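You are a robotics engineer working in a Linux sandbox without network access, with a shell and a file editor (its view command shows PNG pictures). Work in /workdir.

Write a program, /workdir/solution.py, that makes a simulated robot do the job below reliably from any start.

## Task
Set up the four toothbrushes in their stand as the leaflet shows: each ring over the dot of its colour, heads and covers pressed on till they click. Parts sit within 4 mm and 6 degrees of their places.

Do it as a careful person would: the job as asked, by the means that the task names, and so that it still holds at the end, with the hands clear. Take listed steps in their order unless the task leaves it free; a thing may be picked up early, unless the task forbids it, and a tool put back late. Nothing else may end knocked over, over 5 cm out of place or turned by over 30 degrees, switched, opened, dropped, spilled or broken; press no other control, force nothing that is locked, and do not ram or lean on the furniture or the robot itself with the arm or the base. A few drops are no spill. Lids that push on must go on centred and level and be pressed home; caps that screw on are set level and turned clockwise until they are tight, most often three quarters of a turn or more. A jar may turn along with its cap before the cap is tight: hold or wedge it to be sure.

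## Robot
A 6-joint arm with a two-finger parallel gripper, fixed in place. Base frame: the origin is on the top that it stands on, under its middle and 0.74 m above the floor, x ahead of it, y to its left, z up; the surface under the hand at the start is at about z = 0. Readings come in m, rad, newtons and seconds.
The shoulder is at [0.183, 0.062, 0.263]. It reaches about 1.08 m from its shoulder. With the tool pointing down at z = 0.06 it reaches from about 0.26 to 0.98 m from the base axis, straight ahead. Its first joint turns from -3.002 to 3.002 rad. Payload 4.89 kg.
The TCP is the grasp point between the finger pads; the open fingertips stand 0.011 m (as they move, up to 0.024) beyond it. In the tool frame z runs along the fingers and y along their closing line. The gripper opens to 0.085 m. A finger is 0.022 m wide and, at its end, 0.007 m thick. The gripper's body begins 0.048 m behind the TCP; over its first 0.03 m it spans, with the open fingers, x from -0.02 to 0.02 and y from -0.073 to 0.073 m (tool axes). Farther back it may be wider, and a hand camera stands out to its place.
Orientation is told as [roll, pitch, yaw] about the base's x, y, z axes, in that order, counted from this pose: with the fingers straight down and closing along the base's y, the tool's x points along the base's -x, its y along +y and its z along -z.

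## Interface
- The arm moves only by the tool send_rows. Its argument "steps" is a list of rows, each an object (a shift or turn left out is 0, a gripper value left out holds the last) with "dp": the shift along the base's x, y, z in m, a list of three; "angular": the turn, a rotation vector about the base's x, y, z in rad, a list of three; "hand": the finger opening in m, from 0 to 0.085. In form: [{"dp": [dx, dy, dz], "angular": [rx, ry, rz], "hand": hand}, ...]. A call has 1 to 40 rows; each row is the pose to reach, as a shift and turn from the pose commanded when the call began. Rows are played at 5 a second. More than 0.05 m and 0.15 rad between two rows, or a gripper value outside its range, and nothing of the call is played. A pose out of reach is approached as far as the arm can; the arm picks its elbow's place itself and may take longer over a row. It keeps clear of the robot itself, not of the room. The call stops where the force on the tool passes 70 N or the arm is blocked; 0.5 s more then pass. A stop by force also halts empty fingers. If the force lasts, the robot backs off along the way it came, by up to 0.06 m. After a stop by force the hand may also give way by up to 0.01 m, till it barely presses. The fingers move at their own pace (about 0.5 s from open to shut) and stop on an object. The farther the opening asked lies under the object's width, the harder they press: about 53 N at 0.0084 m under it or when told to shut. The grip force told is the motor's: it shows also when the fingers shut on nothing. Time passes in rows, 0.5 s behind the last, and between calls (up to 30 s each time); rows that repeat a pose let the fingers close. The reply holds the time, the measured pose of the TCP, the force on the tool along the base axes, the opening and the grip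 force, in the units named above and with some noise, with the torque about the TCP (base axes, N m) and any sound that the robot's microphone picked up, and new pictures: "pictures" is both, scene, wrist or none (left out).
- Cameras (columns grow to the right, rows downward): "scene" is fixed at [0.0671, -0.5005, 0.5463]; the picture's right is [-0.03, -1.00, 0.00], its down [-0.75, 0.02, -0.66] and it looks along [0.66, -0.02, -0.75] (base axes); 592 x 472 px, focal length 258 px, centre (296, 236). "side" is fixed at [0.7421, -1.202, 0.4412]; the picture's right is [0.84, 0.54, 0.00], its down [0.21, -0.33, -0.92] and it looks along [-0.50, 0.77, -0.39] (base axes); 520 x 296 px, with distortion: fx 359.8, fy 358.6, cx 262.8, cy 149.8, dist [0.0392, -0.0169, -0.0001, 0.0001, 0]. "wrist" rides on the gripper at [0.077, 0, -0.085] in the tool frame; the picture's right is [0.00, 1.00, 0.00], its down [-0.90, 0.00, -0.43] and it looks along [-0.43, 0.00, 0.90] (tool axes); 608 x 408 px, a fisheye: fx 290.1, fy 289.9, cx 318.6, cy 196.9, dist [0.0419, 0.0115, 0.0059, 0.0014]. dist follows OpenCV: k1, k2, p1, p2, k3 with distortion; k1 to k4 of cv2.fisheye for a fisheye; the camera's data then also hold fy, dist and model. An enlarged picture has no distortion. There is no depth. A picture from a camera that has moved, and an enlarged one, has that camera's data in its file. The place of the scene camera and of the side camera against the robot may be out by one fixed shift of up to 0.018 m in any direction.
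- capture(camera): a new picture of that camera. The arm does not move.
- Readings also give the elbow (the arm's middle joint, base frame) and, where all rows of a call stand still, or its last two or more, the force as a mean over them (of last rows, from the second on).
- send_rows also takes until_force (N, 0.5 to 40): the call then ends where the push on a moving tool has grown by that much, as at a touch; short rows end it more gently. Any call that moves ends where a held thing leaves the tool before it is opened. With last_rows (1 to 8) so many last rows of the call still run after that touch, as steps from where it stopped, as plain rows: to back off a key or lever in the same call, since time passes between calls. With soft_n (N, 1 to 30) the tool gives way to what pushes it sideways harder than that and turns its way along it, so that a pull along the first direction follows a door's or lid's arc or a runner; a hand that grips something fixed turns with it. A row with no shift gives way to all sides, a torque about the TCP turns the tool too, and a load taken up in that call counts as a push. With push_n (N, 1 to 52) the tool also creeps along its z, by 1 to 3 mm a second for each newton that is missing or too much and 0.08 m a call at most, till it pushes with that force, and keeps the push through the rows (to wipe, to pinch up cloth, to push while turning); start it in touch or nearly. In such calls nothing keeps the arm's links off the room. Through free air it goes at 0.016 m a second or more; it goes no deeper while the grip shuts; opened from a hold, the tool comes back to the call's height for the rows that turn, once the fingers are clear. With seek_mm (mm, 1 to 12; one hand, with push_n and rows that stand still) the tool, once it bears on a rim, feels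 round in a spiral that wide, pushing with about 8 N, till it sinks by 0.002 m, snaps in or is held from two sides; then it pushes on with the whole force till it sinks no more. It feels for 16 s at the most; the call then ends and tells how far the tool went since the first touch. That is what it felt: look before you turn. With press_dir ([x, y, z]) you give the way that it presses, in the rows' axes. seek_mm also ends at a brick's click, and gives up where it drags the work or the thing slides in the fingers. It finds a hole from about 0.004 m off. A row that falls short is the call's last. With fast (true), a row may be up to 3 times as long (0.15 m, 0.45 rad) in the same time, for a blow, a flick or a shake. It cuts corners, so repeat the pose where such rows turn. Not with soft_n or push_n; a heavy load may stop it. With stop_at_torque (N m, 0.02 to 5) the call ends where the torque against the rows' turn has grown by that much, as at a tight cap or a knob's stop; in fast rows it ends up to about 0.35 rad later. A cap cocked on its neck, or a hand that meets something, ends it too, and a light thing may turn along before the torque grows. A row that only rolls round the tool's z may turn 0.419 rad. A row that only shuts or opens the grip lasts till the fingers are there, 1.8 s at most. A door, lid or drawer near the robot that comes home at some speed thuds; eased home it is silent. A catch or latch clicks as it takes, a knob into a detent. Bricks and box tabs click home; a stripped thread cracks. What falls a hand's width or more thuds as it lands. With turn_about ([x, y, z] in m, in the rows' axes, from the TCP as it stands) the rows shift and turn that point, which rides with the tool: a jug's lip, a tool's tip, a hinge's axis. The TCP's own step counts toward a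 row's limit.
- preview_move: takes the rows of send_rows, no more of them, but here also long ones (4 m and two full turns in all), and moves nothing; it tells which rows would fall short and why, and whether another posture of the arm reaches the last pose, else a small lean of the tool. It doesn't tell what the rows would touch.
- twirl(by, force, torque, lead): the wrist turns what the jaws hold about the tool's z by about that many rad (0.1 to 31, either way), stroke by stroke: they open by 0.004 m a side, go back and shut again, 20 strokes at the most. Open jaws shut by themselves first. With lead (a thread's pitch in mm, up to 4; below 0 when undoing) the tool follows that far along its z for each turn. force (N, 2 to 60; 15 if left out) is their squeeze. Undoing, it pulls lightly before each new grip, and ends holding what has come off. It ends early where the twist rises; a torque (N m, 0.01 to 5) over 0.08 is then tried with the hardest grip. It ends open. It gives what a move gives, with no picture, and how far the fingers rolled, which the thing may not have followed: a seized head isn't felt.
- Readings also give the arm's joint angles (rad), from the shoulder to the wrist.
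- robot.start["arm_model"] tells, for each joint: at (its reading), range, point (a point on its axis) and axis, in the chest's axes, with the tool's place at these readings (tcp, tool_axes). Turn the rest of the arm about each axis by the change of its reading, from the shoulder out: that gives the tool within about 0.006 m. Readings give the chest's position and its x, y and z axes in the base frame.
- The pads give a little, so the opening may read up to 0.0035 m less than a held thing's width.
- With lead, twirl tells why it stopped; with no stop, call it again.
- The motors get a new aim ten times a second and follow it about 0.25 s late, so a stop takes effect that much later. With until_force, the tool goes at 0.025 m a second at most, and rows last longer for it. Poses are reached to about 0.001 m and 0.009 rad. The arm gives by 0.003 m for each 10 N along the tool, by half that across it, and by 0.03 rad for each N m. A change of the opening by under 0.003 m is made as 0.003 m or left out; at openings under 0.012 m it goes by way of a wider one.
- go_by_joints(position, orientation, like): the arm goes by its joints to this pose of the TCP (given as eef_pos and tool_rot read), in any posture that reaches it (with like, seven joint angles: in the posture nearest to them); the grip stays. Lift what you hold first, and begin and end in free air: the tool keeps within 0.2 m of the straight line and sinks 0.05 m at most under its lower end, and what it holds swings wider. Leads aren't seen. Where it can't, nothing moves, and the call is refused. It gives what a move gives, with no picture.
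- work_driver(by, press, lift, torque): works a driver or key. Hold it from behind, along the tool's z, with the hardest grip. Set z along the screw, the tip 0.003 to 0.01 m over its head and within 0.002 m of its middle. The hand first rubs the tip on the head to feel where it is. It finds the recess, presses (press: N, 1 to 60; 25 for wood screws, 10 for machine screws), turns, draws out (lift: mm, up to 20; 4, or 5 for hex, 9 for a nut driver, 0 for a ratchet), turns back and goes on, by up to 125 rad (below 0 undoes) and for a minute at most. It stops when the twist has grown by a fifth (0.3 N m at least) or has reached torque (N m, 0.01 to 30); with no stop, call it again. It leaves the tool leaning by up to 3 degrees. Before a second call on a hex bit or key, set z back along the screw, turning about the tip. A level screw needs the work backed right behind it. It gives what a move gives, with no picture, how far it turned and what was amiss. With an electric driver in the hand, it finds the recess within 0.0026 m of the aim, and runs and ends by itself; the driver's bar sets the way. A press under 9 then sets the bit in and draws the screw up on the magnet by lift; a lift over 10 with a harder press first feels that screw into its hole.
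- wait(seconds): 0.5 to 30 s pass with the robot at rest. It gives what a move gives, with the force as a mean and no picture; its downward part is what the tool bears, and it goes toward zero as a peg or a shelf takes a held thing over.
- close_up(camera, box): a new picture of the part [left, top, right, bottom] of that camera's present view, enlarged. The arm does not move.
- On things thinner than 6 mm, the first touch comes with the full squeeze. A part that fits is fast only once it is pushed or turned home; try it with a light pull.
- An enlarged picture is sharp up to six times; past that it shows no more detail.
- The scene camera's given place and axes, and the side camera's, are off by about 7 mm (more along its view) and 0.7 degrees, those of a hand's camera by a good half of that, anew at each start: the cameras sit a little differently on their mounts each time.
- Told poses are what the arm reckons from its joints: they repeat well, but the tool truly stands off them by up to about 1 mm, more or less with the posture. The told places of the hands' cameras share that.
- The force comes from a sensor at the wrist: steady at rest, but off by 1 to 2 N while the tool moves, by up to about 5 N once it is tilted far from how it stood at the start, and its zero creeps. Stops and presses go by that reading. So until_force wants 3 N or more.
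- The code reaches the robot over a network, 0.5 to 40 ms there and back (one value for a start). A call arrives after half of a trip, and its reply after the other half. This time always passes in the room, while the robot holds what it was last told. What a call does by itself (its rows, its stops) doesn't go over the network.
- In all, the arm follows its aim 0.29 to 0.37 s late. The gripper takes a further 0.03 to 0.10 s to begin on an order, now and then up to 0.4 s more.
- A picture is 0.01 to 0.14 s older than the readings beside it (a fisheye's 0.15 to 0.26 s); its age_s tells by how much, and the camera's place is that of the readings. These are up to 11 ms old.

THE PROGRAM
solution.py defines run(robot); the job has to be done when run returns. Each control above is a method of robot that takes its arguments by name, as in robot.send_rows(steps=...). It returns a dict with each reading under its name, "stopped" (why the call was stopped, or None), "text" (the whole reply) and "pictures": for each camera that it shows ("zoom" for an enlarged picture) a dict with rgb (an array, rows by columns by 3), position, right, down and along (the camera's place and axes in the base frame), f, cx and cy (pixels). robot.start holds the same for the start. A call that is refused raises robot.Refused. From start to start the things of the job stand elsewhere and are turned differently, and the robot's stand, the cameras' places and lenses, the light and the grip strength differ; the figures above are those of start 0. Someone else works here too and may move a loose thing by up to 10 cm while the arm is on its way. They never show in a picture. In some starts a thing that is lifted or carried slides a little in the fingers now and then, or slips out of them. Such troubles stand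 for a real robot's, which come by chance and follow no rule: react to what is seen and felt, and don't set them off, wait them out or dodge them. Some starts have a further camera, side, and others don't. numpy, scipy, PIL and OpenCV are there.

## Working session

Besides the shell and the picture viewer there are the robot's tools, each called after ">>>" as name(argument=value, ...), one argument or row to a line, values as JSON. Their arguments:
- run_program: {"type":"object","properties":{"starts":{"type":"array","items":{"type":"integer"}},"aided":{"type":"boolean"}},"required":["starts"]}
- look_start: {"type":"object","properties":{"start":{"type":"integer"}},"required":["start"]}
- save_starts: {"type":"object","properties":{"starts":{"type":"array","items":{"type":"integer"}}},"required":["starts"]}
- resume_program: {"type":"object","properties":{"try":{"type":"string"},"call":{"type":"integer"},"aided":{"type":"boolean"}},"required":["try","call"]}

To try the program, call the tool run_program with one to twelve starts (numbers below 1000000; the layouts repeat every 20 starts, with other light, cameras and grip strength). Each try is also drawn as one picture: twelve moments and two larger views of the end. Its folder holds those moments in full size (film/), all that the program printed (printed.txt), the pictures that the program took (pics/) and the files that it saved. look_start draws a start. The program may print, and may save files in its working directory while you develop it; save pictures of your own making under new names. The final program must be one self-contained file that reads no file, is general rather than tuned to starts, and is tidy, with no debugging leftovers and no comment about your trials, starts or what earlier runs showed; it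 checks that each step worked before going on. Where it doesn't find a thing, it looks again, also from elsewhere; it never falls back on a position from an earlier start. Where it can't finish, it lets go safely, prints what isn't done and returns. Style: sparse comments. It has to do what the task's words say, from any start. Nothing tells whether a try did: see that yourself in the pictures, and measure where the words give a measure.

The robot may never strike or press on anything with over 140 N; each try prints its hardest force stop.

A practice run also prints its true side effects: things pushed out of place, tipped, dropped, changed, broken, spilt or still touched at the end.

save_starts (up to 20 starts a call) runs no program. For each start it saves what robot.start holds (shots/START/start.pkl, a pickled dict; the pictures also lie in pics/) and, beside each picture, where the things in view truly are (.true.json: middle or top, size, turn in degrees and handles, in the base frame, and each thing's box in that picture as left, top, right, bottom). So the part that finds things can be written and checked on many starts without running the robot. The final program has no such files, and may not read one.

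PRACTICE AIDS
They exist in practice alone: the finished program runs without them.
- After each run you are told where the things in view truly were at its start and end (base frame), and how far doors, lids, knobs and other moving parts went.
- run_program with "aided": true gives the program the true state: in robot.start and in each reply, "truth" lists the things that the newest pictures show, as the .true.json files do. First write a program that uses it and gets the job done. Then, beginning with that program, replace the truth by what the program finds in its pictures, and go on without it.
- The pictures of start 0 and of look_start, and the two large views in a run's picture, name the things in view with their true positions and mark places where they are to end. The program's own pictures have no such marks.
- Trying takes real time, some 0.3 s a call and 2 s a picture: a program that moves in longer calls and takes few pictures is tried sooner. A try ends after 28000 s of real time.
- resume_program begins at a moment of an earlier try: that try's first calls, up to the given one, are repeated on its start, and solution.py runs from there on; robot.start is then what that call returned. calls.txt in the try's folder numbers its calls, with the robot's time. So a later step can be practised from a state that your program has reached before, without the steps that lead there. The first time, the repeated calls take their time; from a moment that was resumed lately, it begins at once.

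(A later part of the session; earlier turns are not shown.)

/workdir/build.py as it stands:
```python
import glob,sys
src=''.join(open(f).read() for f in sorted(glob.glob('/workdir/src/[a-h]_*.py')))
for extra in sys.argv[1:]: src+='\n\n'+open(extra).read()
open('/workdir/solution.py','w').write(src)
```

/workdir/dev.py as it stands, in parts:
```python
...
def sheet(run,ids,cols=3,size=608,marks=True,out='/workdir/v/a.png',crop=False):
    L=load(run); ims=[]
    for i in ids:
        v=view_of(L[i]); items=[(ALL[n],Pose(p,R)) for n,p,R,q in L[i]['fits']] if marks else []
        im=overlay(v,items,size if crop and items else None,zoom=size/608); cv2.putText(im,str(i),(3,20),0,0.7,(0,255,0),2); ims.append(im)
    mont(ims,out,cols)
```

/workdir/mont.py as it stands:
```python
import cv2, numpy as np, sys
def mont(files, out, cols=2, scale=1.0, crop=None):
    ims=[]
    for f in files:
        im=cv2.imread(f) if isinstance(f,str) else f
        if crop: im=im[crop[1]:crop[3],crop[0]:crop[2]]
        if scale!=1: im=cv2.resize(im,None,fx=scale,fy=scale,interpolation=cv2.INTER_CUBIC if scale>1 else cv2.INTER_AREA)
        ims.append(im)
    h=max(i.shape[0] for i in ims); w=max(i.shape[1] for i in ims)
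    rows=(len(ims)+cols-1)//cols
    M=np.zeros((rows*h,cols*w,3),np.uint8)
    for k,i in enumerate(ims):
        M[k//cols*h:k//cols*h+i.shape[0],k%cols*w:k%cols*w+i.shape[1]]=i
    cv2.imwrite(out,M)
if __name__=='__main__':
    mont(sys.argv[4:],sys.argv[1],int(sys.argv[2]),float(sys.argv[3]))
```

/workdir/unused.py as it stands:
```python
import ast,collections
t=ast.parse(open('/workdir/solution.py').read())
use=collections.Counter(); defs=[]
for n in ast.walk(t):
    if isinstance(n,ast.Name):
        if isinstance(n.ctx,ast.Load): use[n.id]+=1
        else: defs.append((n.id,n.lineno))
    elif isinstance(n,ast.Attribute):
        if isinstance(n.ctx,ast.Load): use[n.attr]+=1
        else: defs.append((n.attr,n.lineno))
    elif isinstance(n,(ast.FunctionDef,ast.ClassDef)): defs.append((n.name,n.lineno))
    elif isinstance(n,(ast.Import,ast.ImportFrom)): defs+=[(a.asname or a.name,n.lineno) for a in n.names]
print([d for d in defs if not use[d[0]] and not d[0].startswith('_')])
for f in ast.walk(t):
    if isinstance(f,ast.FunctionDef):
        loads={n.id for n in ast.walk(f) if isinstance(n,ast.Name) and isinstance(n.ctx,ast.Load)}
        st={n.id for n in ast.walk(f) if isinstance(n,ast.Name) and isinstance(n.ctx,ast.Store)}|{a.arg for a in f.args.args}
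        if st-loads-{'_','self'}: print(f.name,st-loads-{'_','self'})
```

View /workdir/v/a.png

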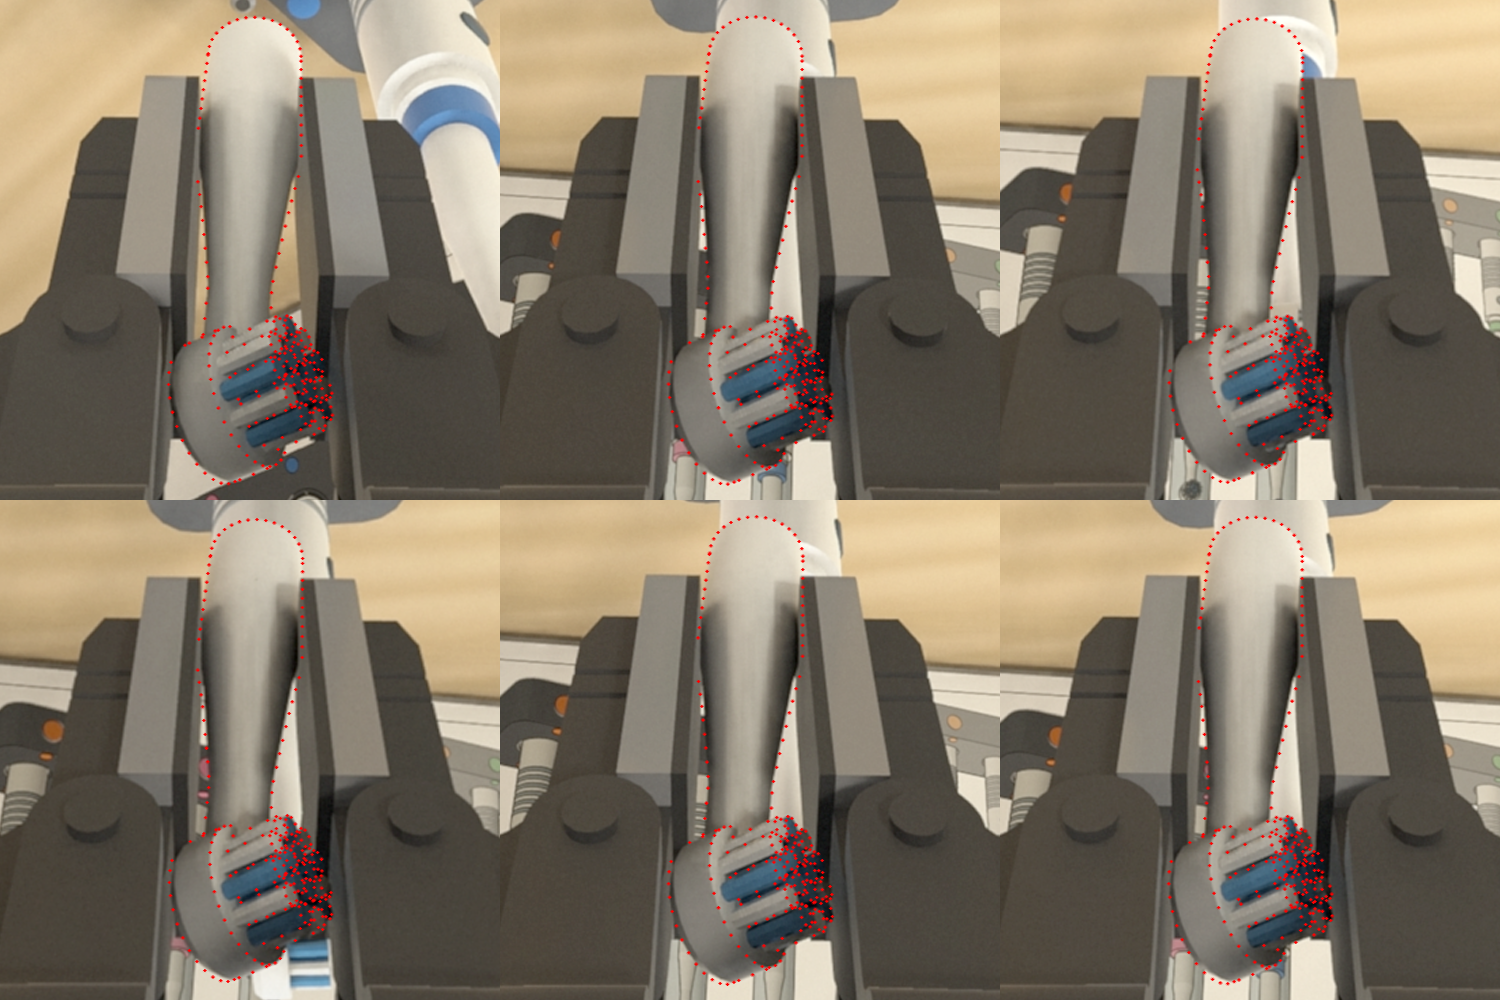

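```bash
cd /workdir && cat ends.py; for x in "7 276" "13 83" "14 59"; do set -- $x; echo "=== $1"; grep -n "could not get there" runs/062_start$1/trace.txt | head -1 | cut -d: -f1 | { read n; sed -n "$((n-9)),$((n+1))p" runs/062_start$1/trace.txt | cut -c1-260; }; sed -n "$(($2-1)),$(($2+1))p" runs/062_start$1/calls.txt | cut -c1-260; done; sed -n 1,160p src/f_arm.py
```

```text
import glob,cv2,numpy as np,sys
rows=[]
for d in sorted(glob.glob(f'/workdir/runs/{sys.argv[1]}_start*')):
    fs=sorted(glob.glob(d+'/pics/*.png'))
    im=cv2.imread(fs[-1])
    im=cv2.resize(im[10:260,150:490],None,fx=1.1,fy=1.1,interpolation=cv2.INTER_CUBIC)
    cv2.putText(im,d[-3:],(3,20),0,0.7,(0,255,0),2); rows.append(im)
cv2.imwrite('/workdir/v/a.png',np.vstack([np.hstack(rows[i:i+4]) for i in range(0,12,4)]))
=== 7
275      > confirm head
275       > locate head
276        picture 72
276        fit head [ 372.7 -169.2    4.4] yaw 0.6 tilt 0.2 share 0.81 | err [-0.2 -0.2  0.2] yaw 0.6 (tilt 0)
276        fit head [ 372.7 -169.2    4.4] yaw 0.6 tilt 0.2 share 0.81 | err [-0.2 -0.2  0.2] yaw 0.6 (tilt 0)
276        fit head [ 372.7 -169.2    4.4] yaw 0.6 tilt 0.2 share 0.81 | err [-0.2 -0.2  0.2] yaw 0.6 (tilt 0)
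276        = True
276      LET GO slide head 10.9 mm spin -13 tilt 3.8
276      > grasp head
276       ! Trouble('the arm could not get there')
276      ! Trouble('the arm could not get there')
275 476.9 s send_rows
276 477.0 s close_up
277 478.9 s send_rows
=== 13
 80        = True
 80       > locate handle 1.1373
 81        . 26 rows [ 199.8 -730.3  202.7] F [ 0.7  0.3 -0.5] w 85.3  
 82        . 8 rows [ 229.7 -907.   201.1] F [0.5 0.4 0.1] w 85.3  
 83        picture 28
 83        fit handle [ 246.4 -930.2    4.4] yaw -0.2 tilt 0.1 share 0.66 | err [-0.5 -0.2 -0.1] yaw -0.2 (tilt 0)
 83        button -1.3 err -1.3
 83        = True
 83      > grasp handle
 83       ! Trouble('the arm could not get there')
 83      ! Trouble('the arm could not get there')
82 157.2 s send_rows
83 157.2 s close_up
84 158.5 s send_rows
=== 14
 58      . 13 rows [ 300.1 -867.3  189. ] F [-0.3  0.7  0.2] w 37.3  
 58      > confirm handle
 58       > locate handle
 59        picture 21
 59        fit handle [ 296.  -870.1    4.4] yaw -0.3 tilt 0.1 share 0.65 | err [-1.  -0.  -0.1] yaw -0.3 (tilt 0)
 59        button 0.4 err 0.4
 59        = True
 59      LET GO slide handle 7.1 mm spin -0 tilt 0.0
 59      > grasp handle
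 59       ! Trouble('the arm could not get there')
 59      ! Trouble('the arm could not get there')
58 114.5 s send_rows
59 114.6 s close_up
60 116.0 s send_rows


# ---------------------------------------------------------------- the arm

class Trouble(Exception):
    """A step did not work."""


class Dropped(Trouble):
    """The held part left the fingers."""


class HemmedIn(Trouble):
    """The hand has no room to take the part where it is."""


class Missing(Trouble):
    """A search of the whole top did not find the part."""


class Arm:
    SHIFT_STEP, TURN_STEP = MM, 0.5 * DEG

    def __init__(self, robot):
        self.robot = robot
        start, model = robot.start, robot.start['arm_model']
        self.moving = [i for i, axis in enumerate(model['axis']) if np.any(axis)]
        chest = Pose(start['chest position'], np.array(start['chest axes']).T)
        self.rest = np.array(model['at'])[self.moving]
        self.limits = np.array(model['range'])[self.moving].T
        self.pivots = chest(np.array(model['point'])[self.moving])
        self.axes = unit(np.array(model['axis'])[self.moving]) @ chest.R.T
        self.rest_tool = chest @ Pose(model['tcp'], np.array(model['tool_axes']).T)
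        self.mount, self.opening, self.clicks = np.zeros(6), min(start['gripper_width'], 0.085), 0
        self.read(start)
        self.aim, self.misses = self.tool, []
        self.eye = View(start['pictures']['wrist'])
        self.eye_in_tool = self.tool.inverse() @ self.eye.told

    def read(self, reply):
        self.tool = Pose(reply['eef_pos'], Rotation.from_euler('xyz', reply['tool_rot']).as_matrix() @ DOWN)
        self.joints = np.array(reply['joint angles'])[self.moving]
        self.force = np.array(reply['contact_force'])
        self.width, self.stopped = reply['gripper_width'], reply.get('stopped')
        self.clicks += any(word in str(reply.get('heard')) for word in ('snap', 'click'))
        return reply

    def chain(self, joints):
        """The tool's pose, its Jacobian and the joints' places at these joint angles."""
        R, p, pivots, axes = np.eye(3), np.zeros(3), [], []
        for pivot, axis, angle in zip(self.pivots, self.axes, joints - self.rest):
            pivots.append(R @ pivot + p)
            axes.append(R @ axis)
            R = R @ turn(axis * angle)
            p = pivots[-1] - R @ pivot
        tool, pivots, axes = Pose(p, R) @ self.rest_tool, np.array(pivots), np.array(axes)
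        return tool, np.hstack([np.cross(axes, tool.p - pivots), axes]).T, pivots

    def solve(self, goal):
        """The joint angles for a pose, or None where the arm cannot comfortably take it."""
        bearing = np.arctan2(*(goal.p - self.pivots[0])[1::-1])
        joints = np.array([bearing - 0.2, 0.3, 1.5, 1.8, np.pi / 2, 0.0])
        joints[5] = joints[0] - tool_angles(goal.R)[0]
        low, high = self.limits[0] + 0.06, self.limits[1] - 0.06
        low[2], high[2] = low[2] + 0.22, high[2] - 0.035
        low[4], high[4] = 15 * DEG, 140 * DEG  # bent farther, the wrist brings the hand against the arm
        for _ in range(25):
            tool, jacobian, _ = self.chain(joints)
            error = np.r_[goal.p - tool.p, turn_of(goal.R @ tool.R.T)]
            if np.abs(error).max() < 5e-4:
                joints[5] = wrap(joints[5])
                return joints if low[5] < joints[5] < high[5] else None
            step = np.linalg.solve(jacobian.T @ jacobian + 1e-5 * np.eye(6), jacobian.T @ error)
            joints = joints + step / max(1.0, 2 * np.abs(step).max())
            joints[:5] = np.clip(joints[:5], low[:5], high[:5])
        return None

    def easy_yaw(self, point):
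        """The yaw that leaves the last joint in the middle of its range there."""
        return np.arctan2(*(point - self.pivots[0])[1::-1]) - 0.2

    def within_reach(self, point):
        return 0.2 < np.linalg.norm((point - self.pivots[0])[:2]) < 1.05

    def reaches(self, *poses):
        """Whether the arm can take all the poses; near its own base the robot is asked about the last."""
        if any(self.solve(pose) is None or any(apart(pose, miss) < 0.02 for miss in self.misses) for pose in poses):
            return False
        goal = poses[-1]
        if np.linalg.norm((goal.p - self.pivots[0])[:2]) > 0.33:
            return True
        return 'fall short' not in self.robot.preview_move(steps=[self.row(pose) for pose in poses[-2:]])['text']

    def row(self, pose):
        return {'dp': (pose.p - self.aim.p).tolist(), 'angular': turn_of(pose.R @ self.aim.R.T).tolist()}

    def send(self, poses, **options):
        """Plays the poses as rows. Returns the reply."""
        while True:
            rows = [{**self.row(pose), 'hand': self.opening} for pose in poses[:40]]
            count = next((i for i, row in enumerate(rows) if np.linalg.norm(row['angular']) > 2.8), len(rows))
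            try:
                reply = self.read(self.robot.send_rows(steps=rows[:count], **options))
            except self.robot.Refused as refusal:
                raise Trouble('the arm refused a move') from refusal
            self.aim, poses = poses[count - 1], poses[count:]
            if reply['stopped'] or (poses and np.linalg.norm(self.aim.p - self.tool.p) > 0.01):
                self.aim, poses = self.tool, []
            if 'left the tool' in (reply['stopped'] or ''):
                raise Dropped('it slipped out of the fingers')
            if not poses:
                return reply

    def follow(self, corners, step=0.04, hold=2, **options):
        """Goes through the poses by straight lines; tells whether it got to the last."""
        poses, last = [], self.aim
        for corner in corners:
            twist = turn_of(corner.R @ last.R.T)
            count = int(max(np.linalg.norm(corner.p - last.p) / step, np.linalg.norm(twist) / 0.14)) + 1
            poses += [Pose(last.p + (corner.p - last.p) * t, turn(twist * t) @ last.R)
                      for t in np.arange(1, count + 1) / count]
            last = corner
        reply = self.send(poses + [last] * hold, **options)
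        self.aim = self.tool
        return not reply['stopped'] and np.linalg.norm(self.tool.p - last.p) < 4 * MM

    def unwind(self, point, height=0.47):
        """Where straight lines get nowhere: rises, and goes by the joints into its usual posture over the point."""
        self.follow([self.tool.shifted(Z * max(0.0, height - self.tool.p[2]))])
        yaw = self.easy_yaw(point)
        goal, like = Pose([*point[:2], height], tool_axes(yaw)), np.zeros(7)
        if self.tool.p[2] > height - 0.05 and self.solve(goal) is not None:
            like[self.moving] = self.solve(goal)
            with suppress(self.robot.Refused):
                self.read(self.robot.go_by_joints(position=goal.p.tolist(), orientation=[0, 0, yaw],
                                                  like=like.tolist()))
            self.aim = self.tool

    def settle(self, goal, lever):
        """Puts the point `lever` of the tool exactly in place. The arm moves in whole steps of
        shift and turn, so a slight tilt makes up what lies between two shifts."""
        for gain in (1, 0.75, 0.75):
            twist = turn_of(goal.R @ self.tool.R.T)
            turns = np.vstack([np.zeros(3), np.round(twist / self.TURN_STEP) + lattice(1, 1)]) * self.TURN_STEP
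            left = goal(lever) - self.tool(lever) - np.cross(turns, self.tool.R @ lever)
            shifts = np.round(left / self.SHIFT_STEP) * self.SHIFT_STEP
            cost = np.linalg.norm(np.hstack([(left - shifts)[:, :2], 0.012 * (turns - twist)]), axis=1)
            best = cost.argmin()
            if cost[0] < cost[best] + 0.1 * MM and not shifts[0, :2].any() and abs(shifts[0, 2]) < 1.5 * MM:
                return
            self.shift(gain * shifts[best], gain * turns[best])

    def shift(self, by, twist=np.zeros(3)):
        return self.send([Pose(self.aim.p + by, turn(twist) @ self.aim.R)] * 2)

    def grip(self, opening):
        self.opening = opening
        self.send([self.aim] * 3)

    def picture(self, points=None):
```

```bash
cd /workdir && sed -n 615,641p src/h_job.py; grep -n "def hover" -A22 src/h_job.py; grep -n "def travel" -A42 src/h_job.py; for x in 7 13 14; do n=$(grep -n "could not get there" runs/062_start$x/trace.txt | head -1 | cut -d: -f1); sed -n "$((n-22)),$((n-9))p" runs/062_start$x/trace.txt | cut -c1-150; echo; done; grep -l "could not get there" runs/0[4-6]*/trace.txt
```

```text
    def hover(self, part, tool):
        self.arm.opening = part.kind.opening
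        self.travel(tool.shifted(part.way_out))

    def grasp(self, part, tool):
        arm = self.arm
        self.hover(part, tool)
        if not (arm.follow([tool], step=0.005, hold=1, until_force=5) or part.lying and apart(arm.tool, tool) < 0.0035):
            part.bumps.append(tool)
            part.margin = min(part.margin + 1.5 * MM, 5 * MM)
            raise Trouble('the fingers met something on the way down')
        arm.grip(part.kind.squeeze)
        if abs(arm.width - part.kind.width) > 0.003:
            arm.grip(part.kind.opening)
            raise Trouble('the fingers did not close on it')
        self.held, self.in_hand = part, arm.tool.inverse() @ part.pose
        self.in_hand.p[1] = 0

    def pick(self, part, goal):
        for _ in range(3):
            grip, before = self.plan_grip(part, goal), part.pose
            self.hover(part, part.pose @ grip)
            self.confirm(part)
            if apart(part.pose, before) < 0.003:
                break
        self.grasp(part, part.pose @ grip)
616:    def hover(self, part, tool):
617-        self.arm.opening = part.kind.opening
618-        self.travel(tool.shifted(part.way_out))
619-
620-    def grasp(self, part, tool):
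621-        arm = self.arm
622-        self.hover(part, tool)
623-        if not (arm.follow([tool], step=0.005, hold=1, until_force=5) or part.lying and apart(arm.tool, tool) < 0.0035):
624-            part.bumps.append(tool)
625-            part.margin = min(part.margin + 1.5 * MM, 5 * MM)
626-            raise Trouble('the fingers met something on the way down')
627-        arm.grip(part.kind.squeeze)
628-        if abs(arm.width - part.kind.width) > 0.003:
629-            arm.grip(part.kind.opening)
630-            raise Trouble('the fingers did not close on it')
631-        self.held, self.in_hand = part, arm.tool.inverse() @ part.pose
632-        self.in_hand.p[1] = 0
633-
634-    def pick(self, part, goal):
635-        for _ in range(3):
636-            grip, before = self.plan_grip(part, goal), part.pose
637-            self.hover(part, part.pose @ grip)
638-            self.confirm(part)
256:    def travel(self, goal):
257-        """Once something has gone wrong, the hand feels its way down."""
258-        arm, joints = self.arm, self.arm.solve(goal)
259-        if apart(goal, arm.tool) < 0.006 and arm.follow([goal], hold=0):
260-            return
261-        for attempt in range(0 if joints is None else 4):
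262-            if attempt == 3 and self.stand:
263-                arm.unwind(self.stand.p)
264-            elif attempt >= 2:
265-                self.sidestep(goal)
266-            route = self.route(goal, joints)
267-            if self.wary and route[-1].p[2] > goal.p[2] + 0.008:
268-                there = arm.follow(route, step=0.045, hold=0) and arm.follow([goal], step=0.01, hold=1, until_force=8)
269-            else:
270-                there = arm.follow(route + [goal], step=0.045, hold=1)
271-            if there:
272-                return
273-            if arm.stopped:
274-                raise Trouble('the hand met something on its way')
275-        arm.misses.append(goal)
276-        raise Trouble('the arm could not get there')
277-
278-    def sidestep(self, goal):
279-        """Where the arm stops short of the robot's own body: a little outwards, then round the base."""
280-        arm = self.arm
281-        out = unit((arm.tool.p - arm.pivots[0]) * (1, 1, 0))
282-        side = np.cross(Z, out) * np.sign(np.cross(out, goal.p - arm.tool.p)[2])
283-        poses = [arm.tool.shifted(0.02 * out + way * side) for way in (0, 0.04, 0.08, 0.12)]
284-        rise = rise_needed(np.vstack([pose(self.hull()) for pose in poses]), self.blocks(), 0.018) + 0.011
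285-        arm.follow([pose.shifted(Z * max(rise, 0)) for pose in poses], hold=0)
286-
287-    def go_up(self):
288-        """Straight up, over anything that may stand where it is not known to."""
289-        rise = TALLEST + 0.01 - self.arm.tool(self.hull())[:, 2].min()
290-        if rise > 0:
291-            self.arm.follow([self.arm.tool.shifted(Z * rise)], hold=0)
292-
293-    def look_at(self, point, distance, yaw, lean=15 * DEG):
294-        """Points the wrist camera at the place, from as near that direction as the arm allows."""
295-        if not self.held:
296-            self.arm.opening = 0.085
297-        choices = itertools.product(np.arange(-6, 6) * np.pi / 6, (0, -0.4, 0.3, -0.7), (0, 0.05, 0.12))
298-        hull, blocks = self.hull(), self.blocks()
273       fit head [ 336.5 -548.8  136.1] yaw -39.9 tilt 0.5 share 0.76 | err [-0.7  1.   0.9] yaw 0.1 (tilt 1)
273       fit head [ 336.5 -548.8  136.1] yaw -39.9 tilt 0.5 share 0.75 | err [-0.7  1.   0.8] yaw 0.1 (tilt 1)
273       fit head [ 336.5 -548.8  136.1] yaw -39.9 tilt 0.5 share 0.75 | err [-0.7  1.   0.9] yaw 0.1 (tilt 1)
273       = True
273   > install handle 0
273   > install bluering 0
273   > install head 0
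273    > fit_on head 0
273     > pick head
273      > plan_grip head
273       = grip [ 0.   0.  32.5] [150.   0.   0.]
274      . 13 rows [ 372.1 -168.7  120.5] F [ 0.2 -0.4  0.6] w 24.2  
275      . 3 rows [ 371.9 -168.8  108.5] F [0.2 0.5 1. ] w 24.2  
275      > confirm head

 76        button None 
 76        = True
 76       > locate handle 3.1389
 77        . 18 rows [ 246.1 -920.2  204.1] F [0.6 0.4 0.2] w 85.3  
 78        picture 26
 78        fit handle [ 246.6 -929.9    4.4] yaw -0.2 tilt 0.0 share 0.63 | err [-0.5  0.2 -0.1] yaw -0.2 (tilt 0)
 78        button None 
 78        = True
 78       > locate handle 5.1388
 79        . 16 rows [ 243.1 -920.8  204.9] F [1.  0.8 0.2] w 85.3  
 80        picture 27
 80        fit handle [ 246.2 -929.8    4.4] yaw -0.2 tilt 0.0 share 0.69 | err [-0.9  0.2 -0.1] yaw -0.2 (tilt 0)
 80        button None 
 80        = True

 55      . 3 rows [ 379.7 -515.3  126. ] F [ 0.3 -0.1  0.9] w 37.3  
 56      . 5 rows [ 379.9 -515.1  200.6] F [ 0.  -0.2 -0.1] w 37.3  
 56     > confirm handle
 56      > locate handle
 57       picture 20
 57       fit handle [ 380.2 -514.1    8. ] yaw 34.1 tilt 0.1 share 0.68 | err [-0.8 -0.  -0.5] yaw 0.1 (tilt 0)
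 57       button 35.0 err 1.0
 57       = True
 57   > install handle 1
 57    > fit_on handle 1
 57     > pick handle
 57      > plan_grip handle
 57       = grip [  4.2   4.2 110. ] [-135.    0.    0.]
 58      . 13 rows [ 300.1 -867.3  189. ] F [-0.3  0.7  0.2] w 37.3  

runs/050_start1/trace.txt
runs/050_start3/trace.txt
runs/050_start5/trace.txt
runs/050_start6/trace.txt
runs/050_start9/trace.txt
runs/052_start7/trace.txt
runs/053_start13/trace.txt
runs/054_start13/trace.txt
runs/056_start16/trace.txt
runs/061_start14/trace.txt
runs/061_start5/trace.txt
runs/062_start13/trace.txt
runs/062_start14/trace.txt
runs/062_start7/trace.txt
```

```bash
cd /workdir && n=$(grep -n "could not get there" runs/062_start13/trace.txt | head -1 | cut -d: -f1); sed -n "$((n-42)),$((n-20))p;$((n)),$((n+30))p" runs/062_start13/trace.txt | cut -c1-150; grep -c "button None" runs/062*/trace.txt; python3 -c "
from dev import *
sheet('062_start13',[24,25,26,27,28],cols=5,size=380)"
```

```text
 71      = True
 71     > release
 72      . 3 rows [ 338.2 -571.4  118.2] F [0.7 0.2 0.1] w 37.7  
 73      . 5 rows [ 337.9 -571.   192.8] F [ 0.6 -0.2 -0.4] w 37.7  
 73     > confirm handle
 73      > locate handle
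 74       picture 24
 74       fit handle [ 337.1 -570.8    7.7] yaw -27.7 tilt 0.1 share 0.70 | err [-0.9  0.3 -0.8] yaw 1.3 (tilt 0)
 74       button -29.0 err -0.0
 74       = True
 74   > install handle 0
 74    > fit_on handle 0
 74     > pick handle
 74      > plan_grip handle
 74       = grip [ -3.5   3.5 111.7] [-45. -12.  -0.]
 75      . 27 rows [ 242.1 -925.9  191.4] F [ 0.9  1.  -0.5] w 37.7  
 75      > confirm handle
 75       > locate handle
 76        picture 25
 76        fit handle [ 246.1 -929.7    4.4] yaw -0.2 tilt 0.1 share 0.70 | err [-1.   0.3 -0.1] yaw -0.2 (tilt 0)
 76        button None 
 76        = True
 76       > locate handle 3.1389
 83       ! Trouble('the arm could not get there')
 83      ! Trouble('the arm could not get there')
 83     ! Trouble('the arm could not get there')
 83    > recover handle 0 the arm could not get there
 84     . 2 rows [ 229.3 -906.7  242.3] F [ 0.8  0.3 -0.1] w 37.7  
 84     > review
 85      . 25 rows [ 350.1 -594.3  251.6] F [-0.1 -0.3 -0.7] w 85.3  
 86      . 14 rows [ 394.2 -544.7  254.7] F [ 0.5 -0.6  0.8] w 85.3  
 87      picture 29
 87      > fit_slab <<run_path>.Shape object at 0x7fa668fbaa50> 
 87       fit stand [ 351.6 -544.5   -0.3] yaw -28.7 tilt 0.0 share 0.92 | err [-1.4 -0.5 -0.3] yaw 0.3 (tilt 0)
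 87       fit stand [ 351.6 -544.5   -0.3] yaw -28.7 tilt 0.0 share 0.92 | err [-1.4 -0.5 -0.3] yaw 0.3 (tilt 0)
 87       = [ 351.6 -544.5   -0.3] yaw -28.7 tilt 0.0
 88      . 11 rows [ 318.5 -818.1  230.2] F [ 0.4 -0.1  0.5] w 85.3  
 89      picture 30
 89      > fit_slab <<run_path>.Shape object at 0x7fa668fff4d0> 
 89       fit tray [ 283.9 -840.2    0. ] yaw 0.1 tilt 0.0 share 0.50 
 89       fit tray [ 284.  -840.2    0. ] yaw 0.1 tilt 0.0 share 0.51 
 89       fit tray [ 283.9 -732.4    0. ] yaw 0.1 tilt 0.0 share 0.19 
 89       = [ 284.  -840.2    0. ] yaw 0.1 tilt 0.0
 90      . 17 rows [ 329.4 -269.6  229.9] F [ 0.4 -1.1  0.7] w 85.3  
 91      picture 31
 91      > fit_slab <<run_path>.Shape object at 0x7fa668fff4d0> 
 91       fit tray [ 287.4 -269.1   -0. ] yaw 5.1 tilt 0.0 share 0.54 
 91       fit tray [ 287.4 -269.1   -0. ] yaw 5.1 tilt 0.0 share 0.54 
 91       fit tray [ 281.2 -170.    -0. ] yaw 2.6 tilt 0.0 share 0.15 
 91       = [ 287.4 -269.1   -0. ] yaw 5.1 tilt 0.0
 91      > find_rings
 92       . 16 rows [ 385.2 -768.2  218.3] F [ 0.4 -0.3  0.5] w 85.3  
 93       picture 32
 94       . 17 rows [ 364.2 -872.9  219.1] F [0.6 0.  0.9] w 85.3  
runs/062_start1/trace.txt:1
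runs/062_start13/trace.txt:5
runs/062_start14/trace.txt:1
runs/062_start4/trace.txt:7
runs/062_start5/trace.txt:11
runs/062_start7/trace.txt:4
```

View /workdir/v/a.png

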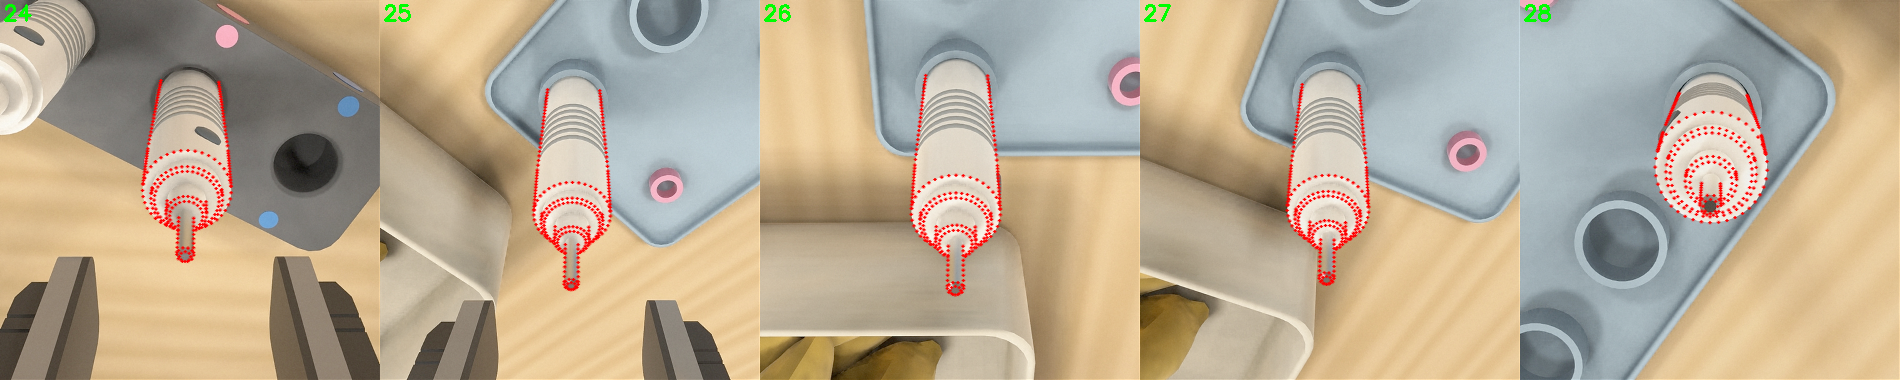

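```bash
cd /workdir && python3 build.py && awk 'length>120' solution.py | wc -l && python3 unused.py; python3 -m py_compile solution.py && grep -n "truth\|pickle\|open(\|print(" solution.py; rm -rf src_v8 && cp -r src src_v8 && cp solution.py solution_v8_plain.py && md5sum solution.py && wc -l solution.py; head -16 solution.py
```

```text
0
[('run', 1969)]
1276:    def is_open(self, point):
1317:        fits = [refine(shape, pose, views, spread) for pose, _ in found if self.is_open(pose.at(shape.length / 2))]
1966:                print(f'The {name} of the {colour} brush is not done: {self.faults.get((name, place), otherwise)}.')
1974:        print(f'The job is not finished: {trouble}.')
760197cbdf4ee6936840732bc11dd388  solution.py
1976 solution.py
"""Sets up four toothbrushes in their stand: handles, rings, heads, covers."""
import itertools
from contextlib import suppress
from dataclasses import dataclass

import cv2
import numpy as np
from scipy.interpolate import interp1d
from scipy.optimize import least_squares
from scipy.spatial.transform import Rotation

MM = 0.001
DEG = np.pi / 180
X, Y, Z = np.eye(3)
DOWN = np.diag([-1.0, 1.0, -1.0])
```

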